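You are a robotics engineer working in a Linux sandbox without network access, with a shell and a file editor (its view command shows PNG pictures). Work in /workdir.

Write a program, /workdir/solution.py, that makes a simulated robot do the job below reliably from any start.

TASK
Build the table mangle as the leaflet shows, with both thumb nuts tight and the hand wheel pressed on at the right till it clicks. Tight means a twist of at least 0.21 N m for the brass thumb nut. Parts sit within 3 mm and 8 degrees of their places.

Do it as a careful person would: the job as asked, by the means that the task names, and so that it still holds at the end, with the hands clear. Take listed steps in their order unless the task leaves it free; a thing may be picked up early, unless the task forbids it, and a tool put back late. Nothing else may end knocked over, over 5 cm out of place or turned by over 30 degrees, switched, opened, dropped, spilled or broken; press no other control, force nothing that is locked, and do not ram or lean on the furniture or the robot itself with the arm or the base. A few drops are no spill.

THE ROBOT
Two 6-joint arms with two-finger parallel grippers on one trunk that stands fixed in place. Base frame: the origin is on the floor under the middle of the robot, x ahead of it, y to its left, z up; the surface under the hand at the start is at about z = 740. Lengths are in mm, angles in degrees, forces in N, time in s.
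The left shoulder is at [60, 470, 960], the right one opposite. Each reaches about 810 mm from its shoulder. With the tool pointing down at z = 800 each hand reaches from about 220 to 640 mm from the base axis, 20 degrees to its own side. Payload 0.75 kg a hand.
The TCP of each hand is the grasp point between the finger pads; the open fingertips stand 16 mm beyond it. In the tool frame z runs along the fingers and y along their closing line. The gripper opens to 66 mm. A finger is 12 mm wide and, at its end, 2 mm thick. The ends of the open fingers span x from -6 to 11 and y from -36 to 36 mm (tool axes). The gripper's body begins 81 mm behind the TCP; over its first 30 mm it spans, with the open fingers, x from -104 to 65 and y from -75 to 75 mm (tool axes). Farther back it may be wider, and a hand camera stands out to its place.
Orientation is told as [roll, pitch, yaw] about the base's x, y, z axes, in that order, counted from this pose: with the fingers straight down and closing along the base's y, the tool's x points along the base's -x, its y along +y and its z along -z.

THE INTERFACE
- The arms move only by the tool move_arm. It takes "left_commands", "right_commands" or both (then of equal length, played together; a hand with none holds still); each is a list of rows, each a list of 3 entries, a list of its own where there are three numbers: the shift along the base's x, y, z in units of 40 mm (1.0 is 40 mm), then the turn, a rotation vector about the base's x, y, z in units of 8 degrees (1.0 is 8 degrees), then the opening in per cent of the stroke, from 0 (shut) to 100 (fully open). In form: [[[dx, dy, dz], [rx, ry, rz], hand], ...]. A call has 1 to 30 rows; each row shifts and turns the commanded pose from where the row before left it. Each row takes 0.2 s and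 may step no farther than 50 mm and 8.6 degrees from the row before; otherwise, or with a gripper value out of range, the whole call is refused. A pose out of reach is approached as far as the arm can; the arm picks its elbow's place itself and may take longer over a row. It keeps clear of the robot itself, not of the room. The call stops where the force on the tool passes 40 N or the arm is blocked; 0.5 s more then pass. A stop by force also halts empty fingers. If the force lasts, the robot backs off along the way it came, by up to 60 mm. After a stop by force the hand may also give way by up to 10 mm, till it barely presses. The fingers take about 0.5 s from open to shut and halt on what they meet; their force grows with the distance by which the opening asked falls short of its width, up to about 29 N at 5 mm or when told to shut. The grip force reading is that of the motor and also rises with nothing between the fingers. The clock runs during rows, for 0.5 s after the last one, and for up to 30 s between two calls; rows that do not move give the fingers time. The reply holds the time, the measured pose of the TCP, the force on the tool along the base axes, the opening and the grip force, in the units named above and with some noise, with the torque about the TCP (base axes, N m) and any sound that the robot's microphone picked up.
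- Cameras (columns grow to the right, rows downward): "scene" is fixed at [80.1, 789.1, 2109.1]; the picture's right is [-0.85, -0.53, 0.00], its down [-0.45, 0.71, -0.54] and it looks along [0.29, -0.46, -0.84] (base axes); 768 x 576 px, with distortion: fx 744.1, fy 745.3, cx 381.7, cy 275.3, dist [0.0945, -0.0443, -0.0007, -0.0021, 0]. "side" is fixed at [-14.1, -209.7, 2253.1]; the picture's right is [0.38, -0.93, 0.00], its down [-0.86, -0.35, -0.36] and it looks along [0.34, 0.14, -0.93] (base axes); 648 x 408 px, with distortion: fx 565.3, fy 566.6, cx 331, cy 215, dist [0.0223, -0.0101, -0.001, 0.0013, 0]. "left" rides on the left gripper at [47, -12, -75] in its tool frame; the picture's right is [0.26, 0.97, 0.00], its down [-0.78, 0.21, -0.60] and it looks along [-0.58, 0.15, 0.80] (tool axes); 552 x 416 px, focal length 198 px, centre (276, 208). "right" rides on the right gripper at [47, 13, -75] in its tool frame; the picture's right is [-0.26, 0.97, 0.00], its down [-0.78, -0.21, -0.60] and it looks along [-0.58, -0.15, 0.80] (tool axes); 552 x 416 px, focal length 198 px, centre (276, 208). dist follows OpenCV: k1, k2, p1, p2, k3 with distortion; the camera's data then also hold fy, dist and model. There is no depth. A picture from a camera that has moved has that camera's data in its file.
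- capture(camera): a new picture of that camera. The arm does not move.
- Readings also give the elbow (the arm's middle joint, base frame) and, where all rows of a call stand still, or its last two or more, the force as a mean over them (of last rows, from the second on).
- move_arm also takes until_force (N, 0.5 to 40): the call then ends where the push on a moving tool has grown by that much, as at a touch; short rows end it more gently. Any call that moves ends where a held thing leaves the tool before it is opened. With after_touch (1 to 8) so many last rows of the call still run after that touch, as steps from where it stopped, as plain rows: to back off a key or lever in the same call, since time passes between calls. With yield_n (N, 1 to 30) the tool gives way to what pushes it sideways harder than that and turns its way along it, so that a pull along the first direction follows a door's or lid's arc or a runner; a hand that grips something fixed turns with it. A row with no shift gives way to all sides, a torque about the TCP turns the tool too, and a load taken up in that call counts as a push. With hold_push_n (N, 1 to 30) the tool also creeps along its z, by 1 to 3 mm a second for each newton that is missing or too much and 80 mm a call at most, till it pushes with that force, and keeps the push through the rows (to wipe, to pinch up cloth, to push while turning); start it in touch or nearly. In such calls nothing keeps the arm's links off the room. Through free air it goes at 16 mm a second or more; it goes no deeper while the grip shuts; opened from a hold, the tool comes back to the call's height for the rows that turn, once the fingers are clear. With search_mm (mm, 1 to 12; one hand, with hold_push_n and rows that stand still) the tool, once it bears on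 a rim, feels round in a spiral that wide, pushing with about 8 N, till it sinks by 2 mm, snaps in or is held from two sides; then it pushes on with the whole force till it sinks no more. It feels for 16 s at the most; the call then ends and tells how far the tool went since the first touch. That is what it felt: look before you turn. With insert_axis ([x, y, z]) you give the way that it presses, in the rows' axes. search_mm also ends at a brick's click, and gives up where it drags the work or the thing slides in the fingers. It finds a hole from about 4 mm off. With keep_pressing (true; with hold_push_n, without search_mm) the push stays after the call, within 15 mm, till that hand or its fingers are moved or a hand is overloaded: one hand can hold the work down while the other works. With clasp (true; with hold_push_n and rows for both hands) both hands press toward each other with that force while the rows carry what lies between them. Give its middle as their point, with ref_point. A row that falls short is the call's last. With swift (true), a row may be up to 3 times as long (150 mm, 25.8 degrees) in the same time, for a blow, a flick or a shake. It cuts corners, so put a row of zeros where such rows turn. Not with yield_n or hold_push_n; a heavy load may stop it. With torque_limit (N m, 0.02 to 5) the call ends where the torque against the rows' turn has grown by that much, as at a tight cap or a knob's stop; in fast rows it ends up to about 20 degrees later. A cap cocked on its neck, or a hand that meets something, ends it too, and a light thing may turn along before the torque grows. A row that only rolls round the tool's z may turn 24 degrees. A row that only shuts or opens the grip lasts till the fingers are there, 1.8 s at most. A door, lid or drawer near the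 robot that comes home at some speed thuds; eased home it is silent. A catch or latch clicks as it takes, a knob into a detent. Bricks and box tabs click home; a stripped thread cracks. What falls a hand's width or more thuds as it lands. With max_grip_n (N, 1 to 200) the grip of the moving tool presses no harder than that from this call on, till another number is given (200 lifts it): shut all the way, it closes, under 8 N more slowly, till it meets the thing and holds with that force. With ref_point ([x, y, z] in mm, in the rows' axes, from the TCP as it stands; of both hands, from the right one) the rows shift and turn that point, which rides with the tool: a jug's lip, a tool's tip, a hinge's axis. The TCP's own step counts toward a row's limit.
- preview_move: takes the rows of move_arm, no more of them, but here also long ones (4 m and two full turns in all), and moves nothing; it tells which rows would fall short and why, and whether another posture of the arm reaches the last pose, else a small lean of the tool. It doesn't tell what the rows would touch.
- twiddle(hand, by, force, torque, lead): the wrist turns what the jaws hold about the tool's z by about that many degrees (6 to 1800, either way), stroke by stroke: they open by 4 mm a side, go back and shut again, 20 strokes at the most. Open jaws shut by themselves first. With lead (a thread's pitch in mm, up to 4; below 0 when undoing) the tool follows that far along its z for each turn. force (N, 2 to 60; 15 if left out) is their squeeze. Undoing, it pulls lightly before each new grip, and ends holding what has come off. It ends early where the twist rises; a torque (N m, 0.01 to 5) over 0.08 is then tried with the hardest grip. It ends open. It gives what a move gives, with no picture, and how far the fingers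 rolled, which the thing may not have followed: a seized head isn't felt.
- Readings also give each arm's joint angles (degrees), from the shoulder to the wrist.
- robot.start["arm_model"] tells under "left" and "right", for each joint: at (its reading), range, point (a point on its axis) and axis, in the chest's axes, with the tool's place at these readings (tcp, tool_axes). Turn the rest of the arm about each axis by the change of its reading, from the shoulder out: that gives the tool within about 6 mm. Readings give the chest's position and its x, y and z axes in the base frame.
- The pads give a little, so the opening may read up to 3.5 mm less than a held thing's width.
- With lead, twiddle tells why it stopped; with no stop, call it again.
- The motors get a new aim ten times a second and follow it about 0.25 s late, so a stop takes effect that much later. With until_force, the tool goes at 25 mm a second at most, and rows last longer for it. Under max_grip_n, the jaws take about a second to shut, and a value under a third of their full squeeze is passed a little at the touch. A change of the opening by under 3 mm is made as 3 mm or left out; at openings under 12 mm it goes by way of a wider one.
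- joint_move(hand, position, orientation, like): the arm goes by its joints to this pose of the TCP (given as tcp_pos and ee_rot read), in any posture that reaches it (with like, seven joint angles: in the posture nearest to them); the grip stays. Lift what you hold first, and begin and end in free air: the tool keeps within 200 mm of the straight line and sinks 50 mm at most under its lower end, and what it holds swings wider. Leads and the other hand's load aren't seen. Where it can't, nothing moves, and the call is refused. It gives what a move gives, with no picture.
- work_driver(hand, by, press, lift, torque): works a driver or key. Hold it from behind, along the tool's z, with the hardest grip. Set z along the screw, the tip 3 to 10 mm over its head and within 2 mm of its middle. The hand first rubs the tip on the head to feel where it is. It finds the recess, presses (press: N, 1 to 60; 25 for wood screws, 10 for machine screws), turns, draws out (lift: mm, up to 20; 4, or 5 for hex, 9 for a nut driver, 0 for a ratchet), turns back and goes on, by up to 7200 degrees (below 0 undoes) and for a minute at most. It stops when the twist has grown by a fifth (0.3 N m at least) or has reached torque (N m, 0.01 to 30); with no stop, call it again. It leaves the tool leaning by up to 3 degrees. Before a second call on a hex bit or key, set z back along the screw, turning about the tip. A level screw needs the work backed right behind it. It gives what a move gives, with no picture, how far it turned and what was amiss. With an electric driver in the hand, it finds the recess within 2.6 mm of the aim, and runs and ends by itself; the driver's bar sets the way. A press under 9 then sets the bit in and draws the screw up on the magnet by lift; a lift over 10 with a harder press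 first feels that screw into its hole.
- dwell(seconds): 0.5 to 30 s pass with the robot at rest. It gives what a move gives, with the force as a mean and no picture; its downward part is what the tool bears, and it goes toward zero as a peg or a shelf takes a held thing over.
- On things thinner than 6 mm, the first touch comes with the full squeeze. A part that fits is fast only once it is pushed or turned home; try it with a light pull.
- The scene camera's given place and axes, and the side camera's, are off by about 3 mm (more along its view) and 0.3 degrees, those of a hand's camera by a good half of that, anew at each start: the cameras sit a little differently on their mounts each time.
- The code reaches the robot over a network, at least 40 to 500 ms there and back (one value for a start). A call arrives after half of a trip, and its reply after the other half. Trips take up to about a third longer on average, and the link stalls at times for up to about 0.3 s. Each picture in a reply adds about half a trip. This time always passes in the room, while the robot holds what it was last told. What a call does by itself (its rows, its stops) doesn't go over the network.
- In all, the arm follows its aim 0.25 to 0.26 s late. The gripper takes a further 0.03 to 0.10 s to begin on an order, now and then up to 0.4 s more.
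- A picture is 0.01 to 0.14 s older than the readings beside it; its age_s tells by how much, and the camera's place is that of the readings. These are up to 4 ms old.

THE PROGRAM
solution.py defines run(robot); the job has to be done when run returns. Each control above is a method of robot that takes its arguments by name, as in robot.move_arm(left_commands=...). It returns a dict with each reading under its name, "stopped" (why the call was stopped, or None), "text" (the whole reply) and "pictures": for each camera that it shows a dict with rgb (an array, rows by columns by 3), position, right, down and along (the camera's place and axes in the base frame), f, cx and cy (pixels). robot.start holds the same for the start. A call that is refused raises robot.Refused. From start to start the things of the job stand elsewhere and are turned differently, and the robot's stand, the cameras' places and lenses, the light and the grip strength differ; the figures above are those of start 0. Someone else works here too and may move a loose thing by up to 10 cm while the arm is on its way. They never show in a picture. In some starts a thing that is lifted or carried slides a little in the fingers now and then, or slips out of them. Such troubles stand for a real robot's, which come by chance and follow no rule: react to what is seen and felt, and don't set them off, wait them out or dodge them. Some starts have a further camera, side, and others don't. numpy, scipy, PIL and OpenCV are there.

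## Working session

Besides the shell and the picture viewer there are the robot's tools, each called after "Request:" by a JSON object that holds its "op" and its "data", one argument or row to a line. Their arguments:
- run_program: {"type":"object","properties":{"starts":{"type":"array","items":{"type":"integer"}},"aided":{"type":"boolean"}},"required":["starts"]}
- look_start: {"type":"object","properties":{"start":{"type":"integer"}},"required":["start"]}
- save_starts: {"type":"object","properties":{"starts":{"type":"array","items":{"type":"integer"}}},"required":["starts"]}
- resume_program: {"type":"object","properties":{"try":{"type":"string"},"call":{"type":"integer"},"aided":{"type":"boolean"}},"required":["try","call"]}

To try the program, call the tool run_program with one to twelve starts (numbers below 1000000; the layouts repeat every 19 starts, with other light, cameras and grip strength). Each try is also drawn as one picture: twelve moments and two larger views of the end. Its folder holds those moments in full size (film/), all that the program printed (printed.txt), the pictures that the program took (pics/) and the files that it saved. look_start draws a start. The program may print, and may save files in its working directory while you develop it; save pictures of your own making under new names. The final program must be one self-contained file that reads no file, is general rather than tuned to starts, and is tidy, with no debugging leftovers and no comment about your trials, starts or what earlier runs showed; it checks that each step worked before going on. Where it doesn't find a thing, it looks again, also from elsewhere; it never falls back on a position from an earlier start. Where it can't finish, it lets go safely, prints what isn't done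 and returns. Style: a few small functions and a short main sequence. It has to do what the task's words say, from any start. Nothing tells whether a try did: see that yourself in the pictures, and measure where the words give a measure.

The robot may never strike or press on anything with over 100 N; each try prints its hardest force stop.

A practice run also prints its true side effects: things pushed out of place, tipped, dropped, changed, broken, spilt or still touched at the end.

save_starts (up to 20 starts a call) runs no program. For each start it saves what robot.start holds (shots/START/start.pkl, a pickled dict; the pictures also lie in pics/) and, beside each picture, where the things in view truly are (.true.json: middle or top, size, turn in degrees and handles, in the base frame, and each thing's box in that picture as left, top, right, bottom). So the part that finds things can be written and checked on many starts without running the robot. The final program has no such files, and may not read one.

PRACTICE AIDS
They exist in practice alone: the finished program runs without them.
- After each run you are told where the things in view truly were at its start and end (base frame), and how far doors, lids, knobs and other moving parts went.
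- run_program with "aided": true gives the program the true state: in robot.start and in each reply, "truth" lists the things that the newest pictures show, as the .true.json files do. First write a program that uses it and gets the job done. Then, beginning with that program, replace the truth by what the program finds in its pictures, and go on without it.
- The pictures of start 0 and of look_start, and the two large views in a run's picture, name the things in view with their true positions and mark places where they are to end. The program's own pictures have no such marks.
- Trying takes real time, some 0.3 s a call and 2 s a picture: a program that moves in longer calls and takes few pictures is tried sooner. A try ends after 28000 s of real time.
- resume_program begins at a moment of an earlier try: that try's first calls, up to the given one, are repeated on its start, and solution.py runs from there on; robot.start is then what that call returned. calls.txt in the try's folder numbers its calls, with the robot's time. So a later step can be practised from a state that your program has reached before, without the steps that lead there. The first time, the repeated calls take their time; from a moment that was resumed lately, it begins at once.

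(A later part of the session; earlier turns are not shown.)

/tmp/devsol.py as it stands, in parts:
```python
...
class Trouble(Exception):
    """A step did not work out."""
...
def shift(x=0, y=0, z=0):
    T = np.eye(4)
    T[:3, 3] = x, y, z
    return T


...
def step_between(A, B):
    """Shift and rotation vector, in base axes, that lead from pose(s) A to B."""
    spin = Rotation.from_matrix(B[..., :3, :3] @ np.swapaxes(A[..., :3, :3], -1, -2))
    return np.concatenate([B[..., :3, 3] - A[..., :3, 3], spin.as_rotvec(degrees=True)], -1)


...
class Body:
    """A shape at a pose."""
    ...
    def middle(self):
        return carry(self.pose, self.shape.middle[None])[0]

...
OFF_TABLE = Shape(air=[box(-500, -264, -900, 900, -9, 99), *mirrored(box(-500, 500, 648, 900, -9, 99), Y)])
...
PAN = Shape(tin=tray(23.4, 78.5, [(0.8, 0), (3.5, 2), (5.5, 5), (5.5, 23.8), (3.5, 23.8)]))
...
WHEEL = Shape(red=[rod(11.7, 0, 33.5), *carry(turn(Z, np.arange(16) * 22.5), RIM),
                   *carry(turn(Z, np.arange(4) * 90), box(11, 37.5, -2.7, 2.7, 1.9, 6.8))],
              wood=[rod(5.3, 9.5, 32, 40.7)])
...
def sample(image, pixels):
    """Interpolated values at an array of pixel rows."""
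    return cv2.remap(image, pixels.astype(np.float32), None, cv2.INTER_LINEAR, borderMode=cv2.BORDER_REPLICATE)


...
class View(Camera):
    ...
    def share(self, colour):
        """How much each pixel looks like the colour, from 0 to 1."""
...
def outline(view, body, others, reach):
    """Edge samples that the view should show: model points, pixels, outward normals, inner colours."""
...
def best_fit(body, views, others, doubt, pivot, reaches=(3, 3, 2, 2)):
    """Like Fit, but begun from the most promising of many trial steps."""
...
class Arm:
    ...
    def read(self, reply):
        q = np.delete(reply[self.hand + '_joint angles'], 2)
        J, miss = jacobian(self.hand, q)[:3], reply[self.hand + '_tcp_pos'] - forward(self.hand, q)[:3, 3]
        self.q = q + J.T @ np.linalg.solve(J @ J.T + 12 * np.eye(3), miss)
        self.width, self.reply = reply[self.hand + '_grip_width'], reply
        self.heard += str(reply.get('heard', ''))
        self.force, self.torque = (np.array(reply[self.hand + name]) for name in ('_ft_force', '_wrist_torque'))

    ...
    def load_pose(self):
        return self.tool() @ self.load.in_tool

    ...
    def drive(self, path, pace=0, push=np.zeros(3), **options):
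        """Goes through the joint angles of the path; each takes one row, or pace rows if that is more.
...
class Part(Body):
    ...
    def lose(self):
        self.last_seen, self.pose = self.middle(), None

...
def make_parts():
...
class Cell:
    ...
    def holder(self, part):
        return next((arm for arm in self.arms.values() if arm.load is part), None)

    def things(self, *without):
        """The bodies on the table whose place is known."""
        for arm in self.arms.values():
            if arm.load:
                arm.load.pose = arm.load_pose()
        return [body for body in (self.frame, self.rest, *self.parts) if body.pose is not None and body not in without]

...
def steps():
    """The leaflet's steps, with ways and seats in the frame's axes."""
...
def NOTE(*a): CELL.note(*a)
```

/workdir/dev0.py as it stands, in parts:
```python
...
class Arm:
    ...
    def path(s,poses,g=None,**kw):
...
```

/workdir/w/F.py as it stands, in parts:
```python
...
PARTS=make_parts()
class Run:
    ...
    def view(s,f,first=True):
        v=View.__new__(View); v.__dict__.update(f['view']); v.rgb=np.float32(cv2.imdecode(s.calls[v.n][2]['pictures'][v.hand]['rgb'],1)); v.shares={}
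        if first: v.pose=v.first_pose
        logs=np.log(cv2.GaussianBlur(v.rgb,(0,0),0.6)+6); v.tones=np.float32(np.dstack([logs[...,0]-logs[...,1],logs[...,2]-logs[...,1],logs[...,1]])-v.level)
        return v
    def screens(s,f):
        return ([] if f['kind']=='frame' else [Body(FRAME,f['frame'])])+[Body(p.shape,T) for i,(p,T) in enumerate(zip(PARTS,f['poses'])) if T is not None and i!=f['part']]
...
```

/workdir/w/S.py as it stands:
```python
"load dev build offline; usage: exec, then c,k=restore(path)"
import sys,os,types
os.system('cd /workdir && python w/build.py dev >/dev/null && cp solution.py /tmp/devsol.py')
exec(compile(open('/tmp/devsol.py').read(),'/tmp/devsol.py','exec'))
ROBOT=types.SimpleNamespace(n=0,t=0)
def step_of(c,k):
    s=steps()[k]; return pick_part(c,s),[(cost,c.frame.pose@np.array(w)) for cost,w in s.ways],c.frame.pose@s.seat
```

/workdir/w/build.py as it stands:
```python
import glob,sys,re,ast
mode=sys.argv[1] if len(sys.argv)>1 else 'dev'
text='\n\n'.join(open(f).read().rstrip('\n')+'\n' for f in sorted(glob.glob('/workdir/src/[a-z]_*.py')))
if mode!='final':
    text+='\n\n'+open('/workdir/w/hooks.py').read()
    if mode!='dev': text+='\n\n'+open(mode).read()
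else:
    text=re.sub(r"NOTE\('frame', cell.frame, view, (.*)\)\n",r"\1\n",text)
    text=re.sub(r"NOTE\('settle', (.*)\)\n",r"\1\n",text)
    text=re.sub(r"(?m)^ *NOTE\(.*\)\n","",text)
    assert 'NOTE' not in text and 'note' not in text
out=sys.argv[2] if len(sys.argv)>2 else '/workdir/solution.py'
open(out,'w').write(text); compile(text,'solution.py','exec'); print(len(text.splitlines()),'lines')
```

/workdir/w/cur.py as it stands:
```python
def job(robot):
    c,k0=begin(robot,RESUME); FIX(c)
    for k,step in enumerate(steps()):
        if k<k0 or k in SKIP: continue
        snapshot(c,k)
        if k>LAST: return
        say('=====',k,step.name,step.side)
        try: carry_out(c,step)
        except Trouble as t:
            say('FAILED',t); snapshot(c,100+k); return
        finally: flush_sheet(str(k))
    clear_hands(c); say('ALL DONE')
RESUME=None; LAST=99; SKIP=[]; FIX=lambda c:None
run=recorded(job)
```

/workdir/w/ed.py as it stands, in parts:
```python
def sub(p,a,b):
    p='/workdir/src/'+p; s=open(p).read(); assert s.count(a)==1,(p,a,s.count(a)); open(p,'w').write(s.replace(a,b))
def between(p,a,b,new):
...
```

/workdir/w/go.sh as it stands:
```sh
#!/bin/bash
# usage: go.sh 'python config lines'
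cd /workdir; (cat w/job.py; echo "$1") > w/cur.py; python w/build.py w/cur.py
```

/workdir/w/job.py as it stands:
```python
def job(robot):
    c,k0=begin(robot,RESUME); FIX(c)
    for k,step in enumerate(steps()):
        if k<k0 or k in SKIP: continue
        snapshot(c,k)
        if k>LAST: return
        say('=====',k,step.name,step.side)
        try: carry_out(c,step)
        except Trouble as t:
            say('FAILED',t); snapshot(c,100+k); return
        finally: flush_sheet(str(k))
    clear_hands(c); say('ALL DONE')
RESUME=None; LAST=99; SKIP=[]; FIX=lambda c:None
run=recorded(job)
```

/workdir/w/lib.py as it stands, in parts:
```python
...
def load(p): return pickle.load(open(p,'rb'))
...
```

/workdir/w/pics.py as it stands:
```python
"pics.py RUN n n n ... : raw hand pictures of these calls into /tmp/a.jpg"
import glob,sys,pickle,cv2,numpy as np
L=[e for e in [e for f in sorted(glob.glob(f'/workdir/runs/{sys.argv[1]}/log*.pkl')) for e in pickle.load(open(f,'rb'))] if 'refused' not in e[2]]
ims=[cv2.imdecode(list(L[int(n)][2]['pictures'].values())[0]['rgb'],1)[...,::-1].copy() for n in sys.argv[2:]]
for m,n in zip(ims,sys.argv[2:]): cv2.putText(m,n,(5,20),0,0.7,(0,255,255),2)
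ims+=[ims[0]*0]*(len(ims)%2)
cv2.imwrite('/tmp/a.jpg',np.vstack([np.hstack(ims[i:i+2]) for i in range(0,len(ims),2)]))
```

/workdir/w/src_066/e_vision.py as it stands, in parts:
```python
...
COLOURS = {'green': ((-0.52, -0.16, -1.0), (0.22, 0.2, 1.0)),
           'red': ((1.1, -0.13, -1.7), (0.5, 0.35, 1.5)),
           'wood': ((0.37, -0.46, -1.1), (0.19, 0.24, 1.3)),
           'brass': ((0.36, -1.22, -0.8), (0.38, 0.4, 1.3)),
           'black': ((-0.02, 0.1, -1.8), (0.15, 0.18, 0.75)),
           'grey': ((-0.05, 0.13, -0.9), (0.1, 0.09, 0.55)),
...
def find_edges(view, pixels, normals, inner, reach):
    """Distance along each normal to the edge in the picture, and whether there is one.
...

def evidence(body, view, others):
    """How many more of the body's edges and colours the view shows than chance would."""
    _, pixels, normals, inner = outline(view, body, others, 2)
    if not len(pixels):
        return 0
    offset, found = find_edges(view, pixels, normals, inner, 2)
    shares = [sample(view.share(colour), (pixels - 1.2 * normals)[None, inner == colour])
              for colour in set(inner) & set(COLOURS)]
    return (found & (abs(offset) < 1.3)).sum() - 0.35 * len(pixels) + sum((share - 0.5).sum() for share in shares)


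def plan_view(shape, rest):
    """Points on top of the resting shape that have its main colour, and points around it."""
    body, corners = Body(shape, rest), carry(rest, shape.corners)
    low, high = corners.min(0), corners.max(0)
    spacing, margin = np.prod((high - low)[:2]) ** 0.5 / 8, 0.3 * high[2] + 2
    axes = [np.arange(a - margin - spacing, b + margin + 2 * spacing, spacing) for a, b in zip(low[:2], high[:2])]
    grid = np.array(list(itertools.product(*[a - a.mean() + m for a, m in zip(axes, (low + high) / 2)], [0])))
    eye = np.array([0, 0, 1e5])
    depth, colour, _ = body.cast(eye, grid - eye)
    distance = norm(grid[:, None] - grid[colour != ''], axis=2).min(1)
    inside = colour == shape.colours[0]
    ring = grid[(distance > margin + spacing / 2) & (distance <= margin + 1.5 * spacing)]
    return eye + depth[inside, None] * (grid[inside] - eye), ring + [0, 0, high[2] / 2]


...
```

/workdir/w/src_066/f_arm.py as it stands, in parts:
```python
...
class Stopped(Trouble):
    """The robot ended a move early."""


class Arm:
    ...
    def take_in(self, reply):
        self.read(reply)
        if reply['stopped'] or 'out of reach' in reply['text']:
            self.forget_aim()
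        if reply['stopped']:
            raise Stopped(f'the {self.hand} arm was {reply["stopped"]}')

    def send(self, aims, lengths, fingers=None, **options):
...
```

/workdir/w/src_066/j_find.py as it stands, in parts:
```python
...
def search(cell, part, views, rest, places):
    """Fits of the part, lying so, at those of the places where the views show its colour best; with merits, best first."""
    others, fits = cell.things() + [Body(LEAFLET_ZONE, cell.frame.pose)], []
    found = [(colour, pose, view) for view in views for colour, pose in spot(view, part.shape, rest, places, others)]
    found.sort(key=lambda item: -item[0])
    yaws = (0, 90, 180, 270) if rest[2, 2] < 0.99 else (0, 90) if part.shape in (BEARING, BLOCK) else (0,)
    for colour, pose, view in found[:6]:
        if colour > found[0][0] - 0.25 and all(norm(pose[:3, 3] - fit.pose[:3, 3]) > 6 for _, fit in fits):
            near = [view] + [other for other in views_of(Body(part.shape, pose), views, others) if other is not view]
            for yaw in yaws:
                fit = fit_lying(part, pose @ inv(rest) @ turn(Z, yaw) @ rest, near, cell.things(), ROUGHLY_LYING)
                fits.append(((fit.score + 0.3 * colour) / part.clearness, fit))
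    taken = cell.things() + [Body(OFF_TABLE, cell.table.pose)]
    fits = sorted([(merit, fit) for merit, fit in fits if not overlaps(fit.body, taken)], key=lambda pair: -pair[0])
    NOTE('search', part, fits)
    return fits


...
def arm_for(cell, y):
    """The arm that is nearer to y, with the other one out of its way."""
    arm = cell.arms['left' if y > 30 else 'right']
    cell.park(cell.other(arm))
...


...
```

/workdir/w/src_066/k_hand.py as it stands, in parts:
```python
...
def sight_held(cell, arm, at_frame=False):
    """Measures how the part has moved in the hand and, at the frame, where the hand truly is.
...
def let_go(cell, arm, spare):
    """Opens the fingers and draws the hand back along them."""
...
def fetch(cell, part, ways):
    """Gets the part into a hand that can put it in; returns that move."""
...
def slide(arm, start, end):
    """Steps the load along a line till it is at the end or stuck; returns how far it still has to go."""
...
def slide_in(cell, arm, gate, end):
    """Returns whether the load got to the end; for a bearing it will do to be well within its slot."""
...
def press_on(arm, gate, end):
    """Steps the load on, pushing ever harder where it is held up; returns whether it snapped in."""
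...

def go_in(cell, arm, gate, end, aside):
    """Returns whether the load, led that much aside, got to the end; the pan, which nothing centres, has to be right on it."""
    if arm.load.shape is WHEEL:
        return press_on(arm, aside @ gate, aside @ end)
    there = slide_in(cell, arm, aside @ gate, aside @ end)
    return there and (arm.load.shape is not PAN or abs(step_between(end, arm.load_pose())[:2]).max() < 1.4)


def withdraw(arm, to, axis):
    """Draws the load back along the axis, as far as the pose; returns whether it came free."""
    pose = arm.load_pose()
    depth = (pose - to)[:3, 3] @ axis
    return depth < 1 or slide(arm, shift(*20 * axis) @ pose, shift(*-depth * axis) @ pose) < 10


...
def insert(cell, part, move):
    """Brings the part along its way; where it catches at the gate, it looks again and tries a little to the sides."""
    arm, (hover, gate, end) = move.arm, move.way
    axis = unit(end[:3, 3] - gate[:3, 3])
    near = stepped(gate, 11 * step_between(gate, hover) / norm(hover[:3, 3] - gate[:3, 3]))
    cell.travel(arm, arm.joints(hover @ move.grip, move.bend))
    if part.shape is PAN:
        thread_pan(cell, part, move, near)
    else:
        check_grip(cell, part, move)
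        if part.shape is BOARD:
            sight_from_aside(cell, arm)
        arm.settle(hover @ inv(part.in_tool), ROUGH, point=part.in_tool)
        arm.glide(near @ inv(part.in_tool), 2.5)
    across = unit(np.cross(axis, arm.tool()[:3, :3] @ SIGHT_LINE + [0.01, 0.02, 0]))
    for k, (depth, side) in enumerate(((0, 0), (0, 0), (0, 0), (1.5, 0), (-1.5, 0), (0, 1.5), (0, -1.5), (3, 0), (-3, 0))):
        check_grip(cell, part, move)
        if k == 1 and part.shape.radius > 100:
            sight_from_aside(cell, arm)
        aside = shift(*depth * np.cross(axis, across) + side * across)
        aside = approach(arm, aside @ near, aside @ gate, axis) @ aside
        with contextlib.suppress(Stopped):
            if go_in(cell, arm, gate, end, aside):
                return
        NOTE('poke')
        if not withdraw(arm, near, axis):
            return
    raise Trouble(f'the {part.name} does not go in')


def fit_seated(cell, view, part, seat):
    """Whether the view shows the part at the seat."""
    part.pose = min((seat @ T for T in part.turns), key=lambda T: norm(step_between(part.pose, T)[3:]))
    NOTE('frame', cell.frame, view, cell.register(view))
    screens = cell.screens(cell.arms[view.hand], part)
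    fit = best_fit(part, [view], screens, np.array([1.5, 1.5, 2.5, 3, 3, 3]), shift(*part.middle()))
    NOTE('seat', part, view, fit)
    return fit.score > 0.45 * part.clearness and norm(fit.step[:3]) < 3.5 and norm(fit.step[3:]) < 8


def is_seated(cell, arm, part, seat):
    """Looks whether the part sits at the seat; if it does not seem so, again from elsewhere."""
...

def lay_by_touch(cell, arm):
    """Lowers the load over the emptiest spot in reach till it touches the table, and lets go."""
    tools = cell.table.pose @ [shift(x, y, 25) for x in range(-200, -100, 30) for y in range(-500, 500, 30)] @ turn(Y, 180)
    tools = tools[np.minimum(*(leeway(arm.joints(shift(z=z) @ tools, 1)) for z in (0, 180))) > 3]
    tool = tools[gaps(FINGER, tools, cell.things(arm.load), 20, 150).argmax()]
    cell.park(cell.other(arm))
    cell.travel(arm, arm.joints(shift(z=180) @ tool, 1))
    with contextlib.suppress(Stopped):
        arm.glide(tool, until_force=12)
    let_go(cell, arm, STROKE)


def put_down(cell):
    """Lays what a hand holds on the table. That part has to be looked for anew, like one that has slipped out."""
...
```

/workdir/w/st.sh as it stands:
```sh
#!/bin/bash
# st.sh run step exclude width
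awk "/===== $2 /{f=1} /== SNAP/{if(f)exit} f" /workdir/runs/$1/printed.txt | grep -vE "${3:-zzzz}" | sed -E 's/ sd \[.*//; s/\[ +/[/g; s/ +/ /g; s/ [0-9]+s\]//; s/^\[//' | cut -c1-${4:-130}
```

```bash
cd /workdir && cat > w/absent.py <<'E'
exec(open('/workdir/w/F.py').read())
import sys
ST=steps()
def colour(body,view,others):
    _,pixels,normals,inner=outline(view,body,others,2)
    sh=[sample(view.share(c),(pixels-1.5*normals)[None,inner==c]).ravel() for c in set(inner)&set(COLOURS)]
    return np.concatenate(sh).mean() if sh else np.nan
res={}
for name in sys.argv[1:]:
    R=Run(name); seats=[f for f in R.fits if f['kind']=='seat']
    for i,f in enumerate(seats):
        v=R.view(f,False); sc=R.screens(f); P=PARTS[f['part']]
        b=Body(P.shape,f['pose'])
        res.setdefault((P.name,'there'),[]).append((f['score']/P.clearness,colour(b,v,sc)))
        for g in seats[max(0,i-2):i]:
            if g['part']==f['part'] or (g['poses'][f['part']] is not None and norm((g['poses'][f['part']]-f['pose'])[:3,3])<30): continue
            v=R.view(g,False); sc=[Body(FRAME,g['frame'])]+[Body(p.shape,T) for k,(p,T) in enumerate(zip(PARTS,g['poses'])) if T is not None and k!=f['part']]
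            b=Body(P.shape,f['before'])
            fit=best_fit(b,[v],sc,np.array([1.5,1.5,2.5,3,3,3]),shift(*b.middle()))
            if fit.expected>20 and norm(fit.step[:3])<3.5 and norm(fit.step[3:])<8: res.setdefault((P.name,'absent'),[]).append((fit.score/P.clearness,colour(fit.body,v,sc)))
for k in sorted(res):
    a=np.array(res[k]); a=a[np.argsort(a[:,0])]
    a=a[:8] if k[1]=='there' else a[-8:]
    print(k,len(res[k]),' '.join(f'{s:.2f}/{c:.2f}' for s,c in a), 'mincol %.2f'%np.min(np.array(res[k])[:,1]))
E
timeout 550 python w/absent.py 066_start136 066_start137 066_start138 066_start140 066_start141 066_start142 066_start143 066_start148 066_start153 066_start157
```

```text
('bearing', 'absent') 3 0.33/0.00 0.42/0.01 0.49/0.02 mincol 0.00
('bearing', 'there') 20 0.52/0.59 0.53/0.84 0.53/0.62 0.57/0.86 0.57/0.70 0.59/0.81 0.59/0.79 0.63/0.94 mincol 0.59
('buffer', 'absent') 15 0.40/0.02 0.45/0.10 0.45/0.02 0.47/0.08 0.48/0.61 0.56/0.08 0.64/0.04 0.66/0.05 mincol 0.02
('buffer', 'there') 20 0.62/0.97 0.62/0.99 0.63/0.96 0.64/0.98 0.68/1.00 0.69/0.98 0.70/1.00 0.71/0.83 mincol 0.83
('cream roller', 'absent') 5 0.32/0.20 0.38/0.03 0.38/0.01 0.49/0.02 0.49/0.01 mincol 0.01
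('cream roller', 'there') 11 0.57/0.34 0.61/0.26 0.67/0.29 0.67/0.49 0.68/0.50 0.71/0.29 0.76/0.54 0.78/0.39 mincol 0.26
('drip pan', 'there') 10 0.75/0.26 0.76/0.08 0.76/0.21 0.85/0.24 0.86/0.27 0.86/0.24 0.90/0.18 0.92/0.23 mincol 0.08
('feed board', 'absent') 11 0.13/0.01 0.16/0.01 0.16/0.01 0.30/0.01 0.33/0.02 0.51/0.02 0.53/0.01 0.61/0.02 mincol 0.01
('feed board', 'there') 10 0.75/0.83 0.76/0.79 0.79/0.62 0.79/0.75 0.81/0.73 0.82/0.73 0.82/0.59 0.83/0.70 mincol 0.59
('grey roller', 'absent') 15 0.26/0.14 0.27/0.09 0.37/0.12 0.37/0.18 0.37/0.10 0.39/0.08 0.46/0.15 0.52/0.09 mincol 0.08
('grey roller', 'there') 10 0.62/0.43 0.64/0.69 0.65/0.66 0.69/0.69 0.76/0.56 0.77/0.85 0.79/0.78 0.81/0.75 mincol 0.43
('hand wheel', 'absent') 4 0.25/0.03 0.27/0.12 0.30/0.04 0.32/0.03 mincol 0.03
('hand wheel', 'there') 10 0.52/0.77 0.55/0.78 0.58/0.68 0.60/0.64 0.60/0.77 0.61/0.67 0.61/0.68 0.63/0.67 mincol 0.64
('pressure block', 'absent') 9 0.28/0.04 0.29/0.04 0.31/0.03 0.32/0.02 0.32/0.05 0.34/0.12 0.34/0.12 0.38/0.03 mincol 0.02
('pressure block', 'there') 22 0.48/0.61 0.49/0.42 0.53/0.44 0.56/0.61 0.57/0.64 0.60/0.42 0.62/0.29 0.64/0.49 mincol 0.26
('thumb nut', 'absent') 6 0.28/0.01 0.32/0.02 0.34/0.01 0.39/0.10 0.40/0.02 0.46/0.08 mincol 0.01
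('thumb nut', 'there') 42 0.53/0.50 0.60/0.37 0.60/0.55 0.60/0.11 0.61/0.37 0.61/0.44 0.62/0.62 0.62/0.33 mincol 0.11
('top bar', 'absent') 8 0.15/0.07 0.17/0.18 0.22/0.14 0.22/0.07 0.33/0.12 0.34/0.04 0.35/0.05 0.37/0.08 mincol 0.04
('top bar', 'there') 10 0.60/0.64 0.60/0.71 0.64/0.67 0.65/0.51 0.67/0.67 0.67/0.71 0.70/0.86 0.74/0.85 mincol 0.51
```

```bash
cd /workdir && cat > w/present.py <<'E'
exec(open('/workdir/w/F.py').read())
import sys,os
def colour(body,view,others):
    _,pixels,normals,inner=outline(view,body,others,2)
    sh=[sample(view.share(c),(pixels-1.5*normals)[None,inner==c]).ravel() for c in set(inner)&set(COLOURS)]
    return (np.concatenate(sh).mean(),len(np.concatenate(sh))) if sh else (np.nan,0)
res={}
for d in sorted(glob.glob('runs/06[136]_start*')):
    name=os.path.basename(d)
    try: R=Run(name)
    except Exception as e: print(name,e); continue
    for f in [f for f in R.fits if f['kind']=='seat']:
        try: v=R.view(f,False)
        except Exception: continue
        sc=R.screens(f); P=PARTS[f['part']]
        res.setdefault(P.name,[]).append((*colour(Body(P.shape,f['pose']),v,sc),f['score'],name[9:],f['n']))
for k in sorted(res):
    a=sorted(res[k],key=lambda r:np.nan_to_num(r[0]))[:7]
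    print(k,len(res[k]),' '.join(f'{c:.2f}({n},{s:.2f},{r}@{m})' for c,n,s,r,m in a))
E
timeout 550 python w/present.py; grep -n "CREAM_ROLLER =" -A2 src/d_models.py; grep -n "^NUT" -A1 src/d_models.py
```

```text
bearing 70 0.25(45,0.70,112@248) 0.46(36,0.80,144@292) 0.46(45,0.72,127@228) 0.49(44,0.75,135@239) 0.53(46,0.61,133@247) 0.53(48,0.56,114@249) 0.59(38,0.52,148@300)
buffer 70 0.83(26,0.71,143@590) 0.85(31,0.61,124@789) 0.89(21,0.58,114@611) 0.89(37,0.80,130@582) 0.89(38,0.73,136@594) 0.89(38,0.73,125@710) 0.90(38,0.74,132@534)
cream roller 36 0.12(34,0.70,134@389) 0.26(43,0.61,138@739) 0.29(41,0.71,148@515) 0.29(41,0.67,136@441) 0.31(42,0.82,130@420) 0.33(41,0.77,127@373) 0.34(73,0.57,138@744)
drip pan 35 0.08(128,0.57,148@228) 0.10(107,0.72,131@206) 0.14(87,0.70,132@161) 0.18(90,0.67,137@201) 0.18(113,0.75,143@182) 0.19(68,0.76,116@174) 0.19(107,0.75,124@265)
feed board 33 0.56(86,0.81,134@1041) 0.59(85,0.82,153@1036) 0.62(77,0.79,141@1046) 0.64(117,0.84,130@1063) 0.65(109,0.75,121@1581) 0.66(126,0.84,132@1061) 0.67(111,0.77,113@1309)
grey roller 35 0.19(87,0.73,139@433) 0.38(85,0.72,131@401) 0.43(85,0.62,143@381) 0.48(85,0.77,122@337) 0.50(87,0.48,112@355) 0.53(87,0.78,120@399) 0.55(90,0.81,133@448)
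hand wheel 33 0.58(217,0.63,135@1151) 0.64(405,0.61,123@1102) 0.64(399,0.63,112@1459) 0.64(403,0.57,125@1287) 0.64(400,0.60,141@1123) 0.65(412,0.65,117@1250) 0.65(405,0.61,120@1385)
pressure block 73 0.26(68,0.71,140@644) 0.27(46,0.72,122@476) 0.28(44,0.66,136@537) 0.28(45,0.66,133@594) 0.29(44,0.62,143@541) 0.29(44,0.66,117@682) 0.31(87,0.79,120@614)
thumb nut 144 0.11(48,0.60,138@1298) 0.13(58,0.68,138@1097) 0.13(59,0.68,148@892) 0.18(61,0.67,157@865) 0.18(45,0.64,125@952) 0.21(48,0.72,157@1200) 0.22(59,0.80,119@827)
top bar 35 0.43(109,0.68,128@832) 0.47(100,0.61,112@886) 0.48(100,0.74,131@773) 0.50(94,0.73,113@960) 0.51(99,0.65,143@694) 0.54(97,0.59,127@614) 0.55(97,0.67,132@666)
51:CREAM_ROLLER = Shape(brass=[*mirrored(axle(11.8, 75, 103), Y), *mirrored(axle(16.9, 75, 82), Y),
52-                            *mirrored(axle(16.9, 82, 85.8, 11.8), Y)], cream=[axle(20, -75.2, 75.2)])
53-ROLLERS = GREY_ROLLER, CREAM_ROLLER
59:NUT = Shape(0.6, brass=[rod(7.85, 0, 6.2), rod(13.4, 6.2, 17.1)], hole=[rod(3, 0, 17.1)])
60-BOARD = Shape(1, wood=[box(-21, 21, -110.2, 110.2, 0, 11.8)], hole=mirrored(rod(4.6, 0, 11.8, 0, 95), Y))
```

```bash
cd /workdir && python - <<'E'
exec(open('/workdir/w/ed.py').read())
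between('e_vision.py','def evidence(','def plan_view(','''def inner_shares(view, pixels, normals, inner):
    """How much the pixels just within an outline have the colours that they should."""
    within = (pixels - 1.3 * normals)[None]
    return np.concatenate([[], *(sample(view.share(colour), within[:, inner == colour])[0] for colour in set(inner) & set(COLOURS))])


def evidence(body, view, others):
    """How many more of the body's edges and colours the view shows than chance would."""
    points, *edges = outline(view, body, others, 2)
    if not len(points):
        return 0
    offset, found = find_edges(view, *edges, 2)
    return (found & (abs(offset) < 1.3)).sum() - 0.35 * len(points) + (inner_shares(view, *edges) - 0.5).sum()


''')
sub('k_hand.py','''    return fit.score > 0.45 * part.clearness and norm(fit.step[:3]) < 3.5 and norm(fit.step[3:]) < 8
''','''    shares = inner_shares(view, *outline(view, fit.body, screens, 2)[1:])
    enough = max(0.75 - 1.6 * shares.sum() / (len(shares) + 1), 0.45)  # without its colour, the edges may be the frame's
    NOTE('enough', round(enough, 2))
    return fit.score > enough * part.clearness and norm(fit.step[:3]) < 3.5 and norm(fit.step[3:]) < 8
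''')
sub('k_hand.py','''def lay_by_touch(cell, arm):''','''def fell_in_place(cell, part, seat):
    """Looks whether a part that has gone missing just over its seat sits in it."""
    if part.pose is None and norm((part.last_seen - seat[:3, 3])[:2]) < 60:
        part.pose = seat
        if is_seated(cell, arm_for(cell, seat[1, 3]), part, seat):
            return True
        part.pose = None
    return False


def lay_by_touch(cell, arm):''')
between('k_hand.py','def go_in(','def withdraw(','''def set_down(cell, arm, gate, end, aside):
    """Lowers the pan till it touches the base; returns whether it is right on its place, as nothing centres it."""
    left = slide(arm, aside @ gate, aside @ shift(z=-7) @ end)
    arm.drive([arm.q])
    NOTE('down', step_between(end, arm.load_pose()))
    return left < 10 and sight_held(cell, arm) and abs(step_between(end, arm.load_pose())[:2]).max() < 1.4


def go_in(cell, arm, gate, end, aside):
    """Returns whether the load, led that much aside, got to the end."""
    if arm.load.shape is PAN:
        return set_down(cell, arm, gate, end, aside)
    if arm.load.shape is WHEEL:
        return press_on(arm, aside @ gate, aside @ end)
    return slide_in(cell, arm, aside @ gate, aside @ end)


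''')
sub('k_hand.py','''        if k == 1 and part.shape.radius > 100:
''','''        if k == 0 and part.shape is PAN or k == 1 and part.shape.radius > 100:
''')
sub('j_find.py','''    taken = cell.things() + [Body(OFF_TABLE, cell.table.pose)]
''','''    may_jut_out = part.last_seen is not None and part.shape.radius > 40
    taken = cell.things() + ([] if may_jut_out else [Body(OFF_TABLE, cell.table.pose)])
''')
E
grep -n "def mount" -A24 src/k_hand.py; python - <<'E'
exec(open('/workdir/w/S.py').read())
for p in make_parts(): print(p.name, round(p.shape.radius,1), end='; ')
E
```

```text
424:def mount(cell, part, ways, seat):
425-    """Puts the part in its seat; after any trouble on the way, it begins anew."""
426-    patience = 8
427-    while patience > 0:
428-        try:
429-            put_down(cell)
430-            move = fetch(cell, part, ways)
431-            insert(cell, part, move)
432-            let_go(cell, move.arm, 22 if part.shape is PAN else NARROW)  # the pan needs room to tip flat
433-            part.seated = is_seated(cell, move.arm, part, seat)
434-            if part.seated:
435-                return
436-            part.lose()
437-            raise Trouble(f'the {part.name} does not sit right')
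438-        except Trouble as trouble:
439-            print(trouble)
440-            patience -= 3 if isinstance(trouble, Stopped) else 1
441-            if isinstance(trouble, NoWay) and part.pose is not None and not cell.holder(part):
442-                part.lose()
443-    raise Trouble(f'the {part.name} is not in its place')
grey roller 129.1; cream roller 106.8; top bar 116.1; hand wheel 67.6; drip pan 89.6; feed board 112.3; bearing 25.5; pressure block 26.2; buffer 19.6; thumb nut 20.7; bearing 25.5; pressure block 26.2; buffer 19.6; thumb nut 20.7; 
```

```bash
cd /workdir && for d in runs/06[0-6]_start*; do a=$(grep -c 'EVENT.*left the tool' $d/printed.txt); b=$(grep -c 'slipped out' $d/printed.txt); [ $a != $b ] && echo $d $a $b; done; cat runs/06[136]_start*/printed.txt | grep EVENT | sed -E 's/^\[[^]]*\] //; s/[0-9.]+/N/g' | cut -c1-140 | sort | uniq -c | sort -rn | head -20
```

```text
     65 EVENT None stopped in row N (left hand): the torque grew by the amount asked; the commanded pose is now the measured one
     33 EVENT snap None
     21 EVENT None stopped in row N (right hand): the torque grew by the amount asked; the commanded pose is now the measured one
      8 EVENT None stopped (right hand): the held thing left the tool; the commanded pose is now the measured one
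      6 EVENT None stopped (left hand): the held thing left the tool; the commanded pose is now the measured one
      3 EVENT thud stopped (left hand): the held thing left the tool; the commanded pose is now the measured one
      3 EVENT None stopped in row N (left hand): the held thing left the tool; the commanded pose is now the measured one
      2 EVENT None stopped in row N (right hand): the held thing left the tool; the commanded pose is now the measured one
      2 EVENT None stopped (left hand): the arm was blocked; the commanded pose is now the measured one
      1 EVENT None stopped in row N (left hand): the force on the tool passed its limit at N N (the readings are from after the stop); the commanded
      1 EVENT None stopped in row N (left hand): the arm was blocked; the commanded pose is now the measured one
```

```bash
cd /workdir && python - <<'E'
exec(open('/workdir/w/ed.py').read())
between('k_hand.py','def mount(',None,'''def put_in(cell, part, ways, seat):
    move = fetch(cell, part, ways)
    insert(cell, part, move)
    let_go(cell, move.arm, 22 if part.shape is PAN else NARROW)  # the pan needs room to tip flat
    if not is_seated(cell, move.arm, part, seat):
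        part.lose()
        raise Trouble(f'the {part.name} does not sit right')


def mount(cell, part, ways, seat):
    """Puts the part in its seat; after any trouble on the way, it begins anew."""
    patience = 9
    while patience > 0:
        try:
            put_down(cell)
            if not fell_in_place(cell, part, seat):
                put_in(cell, part, ways, seat)
            part.seated = True
            return
        except Trouble as trouble:
            print(trouble)
            patience -= 3 if isinstance(trouble, Stopped) else 1
            if isinstance(trouble, NoWay) and part.pose is not None and not cell.holder(part):
                part.lose()
    raise Trouble(f'the {part.name} is not in its place')
''')
sub('f_arm.py','''        if reply['stopped']:
            raise Stopped(f'the {self.hand} arm was {reply["stopped"]}')
''','''        if why := reply['stopped']:
            raise (Trouble if 'left the tool' in why else Stopped)(f'the {self.hand} arm was {why}')
''')
sub('f_arm.py','''    """The robot ended a move early."""''','''    """The robot ended a move because something resisted."""''')
E
w/go.sh "RESUME='/workdir/runs/066_start144/snap_12.pkl'; LAST=12
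def FIX(c):
    p=c.parts[5]; p.pose=None; p.last_seen=np.array([385,55,990.])
    for a in c.arms.values(): a.forget_aim()
    c.arms['left'].opening=0"
```

```text
2342 lines
```

Request:
{"op": "resume_program", "data": {
  "try": "066_start144",
  "call": 1001
}}

```text
start 144: the program ran to its end; ended at 1851 s after 91 calls; force stops 0; side effects: none; picture: runs/070_start144/film.png
truly, at the start (base frame, mm): drip pan middle [436.0, -240.0, 752.0], turned -79.0 degrees; wooden bearing middle [451.0, 207.0, 753.0], turned -89.0 degrees; pressure block middle [460.0, 93.0, 754.0], turned -53.0 degrees; rubber buffer middle [358.0, -106.0, 752.0], turned -119.0 degrees; wooden bearing middle [394.0, 177.0, 753.0], turned -124.0 degrees; pressure block middle [376.0, 95.0, 754.0], turned -86.0 degrees; rubber buffer middle [502.0, -94.0, 752.0], turned -78.0 degrees; grey roller middle [698.0, 359.0, 768.0], turned 159.0 degrees; cream roller middle [624.0, 402.0, 768.0], turned -21.0 degrees; top bar middle [478.0, 461.0, 753.0], turned -81.0 degrees; feed board middle [373.0, 460.0, 746.0], turned -96.0 degrees; brass thumb nut middle [544.0, -177.0, 748.0], turned -118.0 degrees; brass thumb nut middle [633.0, -308.0, 748.0], turned -99.0 degrees; hand wheel middle [637.0, -211.0, 757.0], turned -83.0 degrees
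truly, at the end (base frame, mm): drip pan middle [589.0, 100.0, 764.0], turned -90.0 degrees; wooden bearing middle [590.0, 195.0, 803.0], turned -90.0 degrees; pressure block middle [590.0, 5.0, 876.0], turned -90.0 degrees; rubber buffer middle [588.0, 5.0, 894.0], turned -27.0 degrees; wooden bearing middle [590.0, 4.0, 803.0], turned -90.0 degrees; pressure block middle [590.0, 195.0, 876.0], turned -90.0 degrees; rubber buffer middle [590.0, 196.0, 894.0], turned -34.0 degrees; grey roller middle [589.0, 85.0, 810.0], turned 0.0 degrees; cream roller middle [591.0, 99.0, 850.0], turned 0.0 degrees; top bar middle [591.0, 101.0, 920.0], turned -90.0 degrees; feed board middle [537.0, 101.0, 814.0], turned 90.0 degrees; brass thumb nut middle [570.0, 195.0, 924.0], turned -28.0 degrees; brass thumb nut middle [609.0, 5.0, 924.0], turned -67.0 degrees; hand wheel middle [637.0, -211.0, 757.0], turned -83.0 degrees; roller rest middle [654.0, 389.0, 748.0], turned -111.0 degrees
```

```bash
cd /workdir && w/st.sh 070_start144 12 'slide|settle|glide|frame|held' 170 | head -30; w/go.sh "RESUME='/workdir/runs/066_start139/snap_12.pkl'; LAST=13
def FIX(c):
    p=c.parts[5]; p.pose=None; p.last_seen=np.array([518,100,852.])
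    for a in c.arms.values(): a.forget_aim()
    c.arms['right'].opening=0"
```

```text
984 ===== 12 feed board 0
986 search feed board [0.62, 0.43] 0.53 [677.1 324.1 750.5 0.1 0. 160.6]
993 search feed board [0.87, 0.62, 0.41] 0.78 [363.5 -33.1 740.1 0.1 0. 63.7]
993 search feed board [0.53, 0.53, 0.49, 0.48] 0.44 [368.7 -10.2 761. 19.9 89.9 -96.2]
1001 search feed board [1.06] 0.85 [362.6 -32.4 739.9 0.3 -0.1 63.6]
1001 search feed board [0.57, 0.54, 0.39, 0.39] 0.4 [367.1 -54.4 760.2 173.6 89.9 -123.1]
1001 flat feed board right 0.85 361 [-0.4 0.1 -0. 0.2 0.2 1.3]
1001 propped feed board right 0.87 368 [0. 0. -0.1 0. -0. 0. ]
1001 merits [206, 7] 207 413 [362.6 -32.5 745.8] [362.6 -32.3 745.6]
1001 take:r c1.3 w42 t0 az128^ L19 z0
1004 loose feed board right 0.86 130 [0.3 -0.2 -0.1 0.1 0.2 0.1]
1006 loose feed board right 0.81 112 [0.4 0.1 0.3 -0. -0. -0. ]
1008 width 41.0 41.6 32.8 [-0.9 -1.8 -0.1 -0.2 0.1 -0.1]
1011 pass:r c1.0 w42 t31 az14^ L46 z253 >pass:l c0.7 w12 t115 az-25v L27 z253
1017 REFUSED joint_move it found no way there; nothing moved [78.5 16.5 0. 132. -132.6 95.8 -131.1]
1020 loose feed board left 0.64 113 [-0.6 1.3 -0.5 0.1 -0.5 -0.2]
1022 loose feed board left 0.64 100 [-1. 0.3 -0.8 -0.1 -0.4 0.5]
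1024 width 11.3 11.5 32.9 [-1.1 0.7 1.2 0.1 -0.1 0.3]
1032 put:l c3.0 w12 t89 az-42^ L18 z76
1036 REFUSED joint_move it found no way there; nothing moved [49.8 5.1 0. 116.8 -73.9 8.7 -29.1]
1049 aside feed board right 0.65 62 [1.2 0.4 1.3 0.2 -0.3 0. ]
1058 approach [0.6 -0.6 0.5 -0.1 -0.1 -0.2] [0. 0. 0.]
1062 approach [-0.4 -0.5 -0.5 -0.1 -0.1 0.1] [-0.5 0.4 -0.4]
1069 misfit [0.7 0.5]
1073 seat feed board left 0.77 134 [-0.9 0.4 -0.1 -0. -1. -0.5]
1073 enough 0.45
2342 lines
```

Request:
{"op": "resume_program", "data": {
  "try": "066_start139",
  "call": 1081
}}

```text
start 139: the program ran to its end; ended at 2212 s after 291 calls; force stops 0; side effects: none; picture: runs/071_start139/film.png
truly, at the start (base frame, mm): drip pan middle [436.0, -271.0, 752.0], turned -80.0 degrees; wooden bearing middle [406.0, 271.0, 753.0], turned -59.0 degrees; pressure block middle [461.0, 168.0, 754.0], turned -83.0 degrees; rubber buffer middle [506.0, -192.0, 752.0], turned -88.0 degrees; wooden bearing middle [389.0, 177.0, 753.0], turned -110.0 degrees; pressure block middle [381.0, 58.0, 754.0], turned -102.0 degrees; rubber buffer middle [475.0, -32.0, 752.0], turned -126.0 degrees; grey roller middle [775.0, 299.0, 768.0], turned -152.0 degrees; cream roller middle [694.0, 271.0, 768.0], turned 28.0 degrees; top bar middle [524.0, 339.0, 753.0], turned -117.0 degrees; feed board middle [372.0, 459.0, 746.0], turned -93.0 degrees; brass thumb nut middle [596.0, -118.0, 748.0], turned -79.0 degrees; brass thumb nut middle [426.0, -145.0, 748.0], turned -70.0 degrees; hand wheel middle [598.0, -295.0, 757.0], turned -108.0 degrees
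truly, at the end (base frame, mm): drip pan middle [590.0, 100.0, 764.0], turned 90.0 degrees; wooden bearing middle [590.0, 196.0, 803.0], turned -90.0 degrees; rubber buffer middle [590.0, 6.0, 894.0], turned -152.0 degrees; wooden bearing middle [590.0, 5.0, 803.0], turned -89.0 degrees; pressure block middle [590.0, 5.0, 876.0], turned 90.0 degrees; rubber buffer middle [589.0, 195.0, 893.0], turned -89.0 degrees; grey roller middle [590.0, 87.0, 810.0], turned 0.0 degrees; cream roller middle [591.0, 101.0, 850.0], turned 0.0 degrees; top bar middle [591.0, 101.0, 920.0], turned 90.0 degrees; feed board middle [538.0, 101.0, 814.0], turned -90.0 degrees; brass thumb nut middle [571.0, 195.0, 924.0], turned 12.0 degrees; brass thumb nut middle [610.0, 5.0, 924.0], turned -60.0 degrees; hand wheel middle [591.0, -39.0, 810.0], turned -180.0 degrees
```

```bash
cd /workdir && w/st.sh 071_start139 12 'slide|settle|glide|held|approach|nudge' 170 | head -70
```

```text
1035 ===== 12 feed board 0
1042 frame left 0.56 273 [-0.1 -0.2 0. 0.1 0.1 -0.1]
1042 seat feed board left 0.34 78 [1.5 -0.7 2.7 4. 0.8 0.7]
1042 enough 0.68
1047 frame left 0.61 278 [0.1 0. -0.3 0.1 0.1 0. ]
1047 seat feed board left 0.31 71 [-0.7 -1.1 -2.3 4.2 3.3 0.8]
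1047 enough 0.61
1049 frame left 0.67 257 [-0. 0.2 0.1 0.1 -0. 0.1]
1049 seat feed board left 0.33 71 [0.1 -0.2 -3.5 -1.2 0.1 -0.3]
1049 enough 0.61
1051 search feed board [0.5, 0.35] 0.41 [671.6 254. 750.8 -0. -0. 114.6]
1056 search feed board [0.5, 0.35, 0.28, 0.26] 0.41 [671.6 254. 750.8 -0. -0. 114.6]
1056 search feed board [0.64, 0.63, 0.43, 0.38] 0.53 [694.2 268.1 771.7 161.6 90. -13.3]
1065 search feed board [0.36, 0.35, 0.34, 0.25] 0.23 [658.2 254.5 751. 0.1 -0. -153. ]
1065 search feed board [0.39, 0.33, 0.32, 0.3] 0.24 [642.9 242.5 760.2 151.8 90. -102. ]
1065 flat feed board left 0.24 87 [3.8 7.1 -0.7 0.1 -0.1 3.3]
1065 propped feed board left 0.20 63 [0.8 0.7 1.1 0.1 1.9 -0.2]
1065 merits [15, -16] 16 354 [698.3 372.8 756.3] [640.8 248.7 764.5]
1068 search feed board [0.49, 0.39, 0.3, 0.26] 0.37 [659.2 253.1 750.8 -0. -0. 26.9]
1068 search feed board [0.6, 0.6, 0.46, 0.44] 0.48 [638.4 242.8 760.7 91.2 90. 113.8]
1074 search feed board [0.36, 0.33, 0.31, 0.28] 0.26 [663.5 140.4 739.2 -0.1 0. 179.8]
1074 search feed board [0.37, 0.37, 0.36, 0.36] 0.25 [632.6 352.1 772.1 -158.5 90. 138.5]
1074 flat feed board left 0.19 79 [-3.6 -1.7 -0.1 0. -0.1 -16.9]
1074 propped feed board left 0.22 79 [-0.2 -0.1 0.1 -0.1 1.2 -0.1]
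1074 merits [54, 12] 75 406 [658.7 247. 756.9] [661.3 251.1 762.8]
1081 search feed board [0.49, 0.44, 0.39, 0.36] 0.37 [659.2 253.1 750.8 -0. -0. 26.9]
1081 search feed board [0.6, 0.6, 0.49, 0.48] 0.48 [638.4 242.8 760.7 91.2 90. 113.8]
1081 REFUSED joint_move it found no way there; nothing moved [33. 43. 0. 55. 16.8 48.9 65.2]
1085 search feed board [0.59, 0.39, 0.35, 0.2] 0.45 [649.8 -72.3 740.1 0. 0.1 -101.8]
1085 search feed board [0.83, 0.83, 0.33, 0.31] 0.69 [623.5 -88.5 760.9 -0.6 89.4 77.6]
1085 flat feed board right 0.69 122 [-3.7 -7.7 -0.1 0.6 -0.1 -1.9]
1085 propped feed board right 0.24 62 [0.1 -0.2 0.1 -0. 0.8 -0.1]
1085 merits [64, 121] 40 168 [624.7 -82.7 761. ] [650.5 -72. 756.7]
1085 take:r c2.3 w12 t42 az-11^ L5 z21
1092 loose feed board right 0.07 6 [0.3 4.8 -0. -0. 0. 8.6]
the feed board was not where it had been
1099 search feed board [1.01] 0.74 [608.6 -67.6 740.8 0.1 -0.1 -67.2]
1103 search feed board [0.85] 0.6 [608.6 -67.4 740.2 0.3 -0.5 -67.1]
1103 search feed board [0.58, 0.58, 0.38, 0.38] 0.36 [604.4 -59.9 763.5 -37.8 89.9 75.4]
1103 flat feed board right 0.60 288 [2.4 0.3 0.1 -0.3 -0.5 -0.9]
1103 propped feed board right 0.88 426 [-0. -0. 0. 0. -0. 0.]
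1103 merits [241, 100] 379 471 [608.5 -67.3 746.1] [607.5 -67.6 751.6]
no way to bring the feed board to its place
1105 search feed board [0.99] 0.73 [609.3 -68. 740.1 -0.2 -0. 113.3]
1109 search feed board [0.89] 0.63 [607.6 -67.4 744. 0.1 0.1 -67.4]
1109 search feed board [0.71, 0.7, 0.69, 0.68] 0.49 [593.8 -65.9 761.6 170. 89.8 -77.4]
1109 flat feed board right 0.63 274 [1.4 0.2 3.9 0.1 -0.1 -1.2]
1109 propped feed board right 0.85 418 [0. 0. -0. 0. 0. -0.]
1109 merits [273, 190] 373 425 [607.6 -67.5 749.9] [607.4 -67.6 751.4]
no way to bring the feed board to its place
1111 search feed board [0.88] 0.67 [605.6 -67.8 740.8 0. 0. 112.2]
1117 search feed board [0.86] 0.61 [607.7 -67.5 741.1 0.3 0. -67.1]
1117 search feed board [0.53, 0.51, 0.5, 0.5] 0.34 [587.5 -71.7 761.2 153.7 89.9 -92.8]
1117 flat feed board right 0.61 258 [1.5 0.1 1.1 0.2 -0.2 -0.8]
1117 propped feed board right 0.79 380 [-0. -0. 0. 0. 0. 0.]
1117 merits [249, 98] 343 413 [607.7 -67.6 747. ] [606.9 -67.5 751.6]
no way to bring the feed board to its place
1120 search feed board [1.04] 0.77 [608.1 -67.1 740.8 0.1 -0.1 -67.3]
1124 search feed board [0.92] 0.66 [607. -67.5 744.9 0.1 0. -67.2]
1124 search feed board [0.57, 0.57, 0.56, 0.48] 0.35 [607.4 -61.4 762.3 4.1 90. 115.7]
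1124 flat feed board right 0.66 230 [0.8 0.2 4.9 0.1 -0.1 -1. ]
1124 propped feed board right 0.81 369 [0. 0. -0. 0. 0.1 -0. ]
1124 merits [223, 188] 335 337 [606.9 -67.5 750.8] [607. -67.6 751.6]
no way to bring the feed board to its place
1128 search feed board [0.95] 0.75 [606.8 -67.2 740.6 0. -0. -67.3]
1132 search feed board [0.99] 0.73 [608. -67.9 743.8 0.1 0.1 -67.1]
1132 search feed board [0.68, 0.68, 0.67, 0.67] 0.46 [598.3 -81.4 759.9 13.4 89.8 -54.1]
1132 flat feed board right 0.73 322 [1.8 -0.3 3.7 0.1 -0.1 -0.9]
1132 propped feed board right 0.83 363 [-0. -0. 0. 0. -0. 0.]
1132 merits [338, 118] 345 430 [608. -68. 749.7] [607.3 -67.6 751.2]
```

```bash
cd /workdir && w/st.sh 071_start139 12 'slide|settle|glide|held|approach|nudge|search' 170 | tail -42; python w/pics.py 071_start139 7 14 66 68
```

```text
1109 propped feed board right 0.85 418 [0. 0. -0. 0. 0. -0.]
1109 merits [273, 190] 373 425 [607.6 -67.5 749.9] [607.4 -67.6 751.4]
no way to bring the feed board to its place
1117 flat feed board right 0.61 258 [1.5 0.1 1.1 0.2 -0.2 -0.8]
1117 propped feed board right 0.79 380 [-0. -0. 0. 0. 0. 0.]
1117 merits [249, 98] 343 413 [607.7 -67.6 747. ] [606.9 -67.5 751.6]
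no way to bring the feed board to its place
1124 flat feed board right 0.66 230 [0.8 0.2 4.9 0.1 -0.1 -1. ]
1124 propped feed board right 0.81 369 [0. 0. -0. 0. 0.1 -0. ]
1124 merits [223, 188] 335 337 [606.9 -67.5 750.8] [607. -67.6 751.6]
no way to bring the feed board to its place
1132 flat feed board right 0.73 322 [1.8 -0.3 3.7 0.1 -0.1 -0.9]
1132 propped feed board right 0.83 363 [-0. -0. 0. 0. -0. 0.]
1132 merits [338, 118] 345 430 [608. -68. 749.7] [607.3 -67.6 751.2]
1132 take:r c1.3 w42 t36 az23^ L13 z4
1137 loose feed board right 0.74 95 [-1.2 -0.2 1.3 0.1 0. -0. ]
1139 loose feed board right 0.68 86 [0.2 0.3 0.7 0. 0. -0. ]
1143 width 42.6 41.6 33.4 [-0.1 0.3 -0.1 -0.1 0.1 -0. ]
1146 pass:r c1.0 w42 t40 az18^ L43 z244 >pass:l c0.6 w12 t87 az-80^ L39 z244
the feed board slipped out of the fingers
1156 flat feed board right 0.88 374 [-3.3 -3.1 0.6 -0.1 -0.1 -0.3]
1156 propped feed board right 0.89 430 [-0.1 0.3 -0.8 -0.4 -21. -0. ]
1156 merits [339, 40] 338 414 [543.9 -91.3 746.5] [544. -91.4 746.4]
1156 take:r c1.8 w42 t6 az3^ L7 z1
1160 loose feed board right 0.86 101 [0.6 0. 0.1 0. 0.1 -0. ]
1162 loose feed board right 0.86 99 [0.1 -0.1 -0.2 -0. 0. 0. ]
1164 width 41.0 41.6 33.8 [0.7 -0. 0.1 -0. 0.2 -0.5]
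1167 pass:r c1.1 w42 t35 az4^ L20 z290 >pass:l c0.4 w12 t84 az-103v L43 z290
1177 loose feed board left 0.77 89 [2.3 -1.8 -1. 0.2 -0.3 -0.9]
1180 loose feed board left 0.67 106 [0.1 0.9 -1. -0.2 -0.3 -0.2]
1184 width 11.0 11.5 33.1 [-1.2 -0.5 -0.5 0. -0. -0. ]
1191 put:l c3.2 w12 t90 az-48^ L14 z76
1193 REFUSED joint_move it found no way there; nothing moved [40.9 2. 0. 112.1 28.6 8.5 34.3]
1200 frame left 0.58 170 [0.3 0.5 -0.2 -0.1 0.2 -0. ]
1205 frame right 0.71 145 [0. -0. 0.1 0. -0. -0. ]
1205 aside feed board right 0.78 111 [0.3 -1.5 0.4 -0.2 0. 0.2]
1209 frame left 0.61 187 [0.1 0.3 -0. -0. 0. 0. ]
1226 frame left 0.60 148 [-0.2 0. 0.2 0. 0. -0. ]
1226 misfit [1.1 0.5]
1230 frame left 0.62 198 [0.3 0. 0.2 -0. 0.1 0.1]
1230 seat feed board left 0.72 147 [-0.9 0.2 0. 0.1 -0.8 -0. ]
1230 enough 0.45
```

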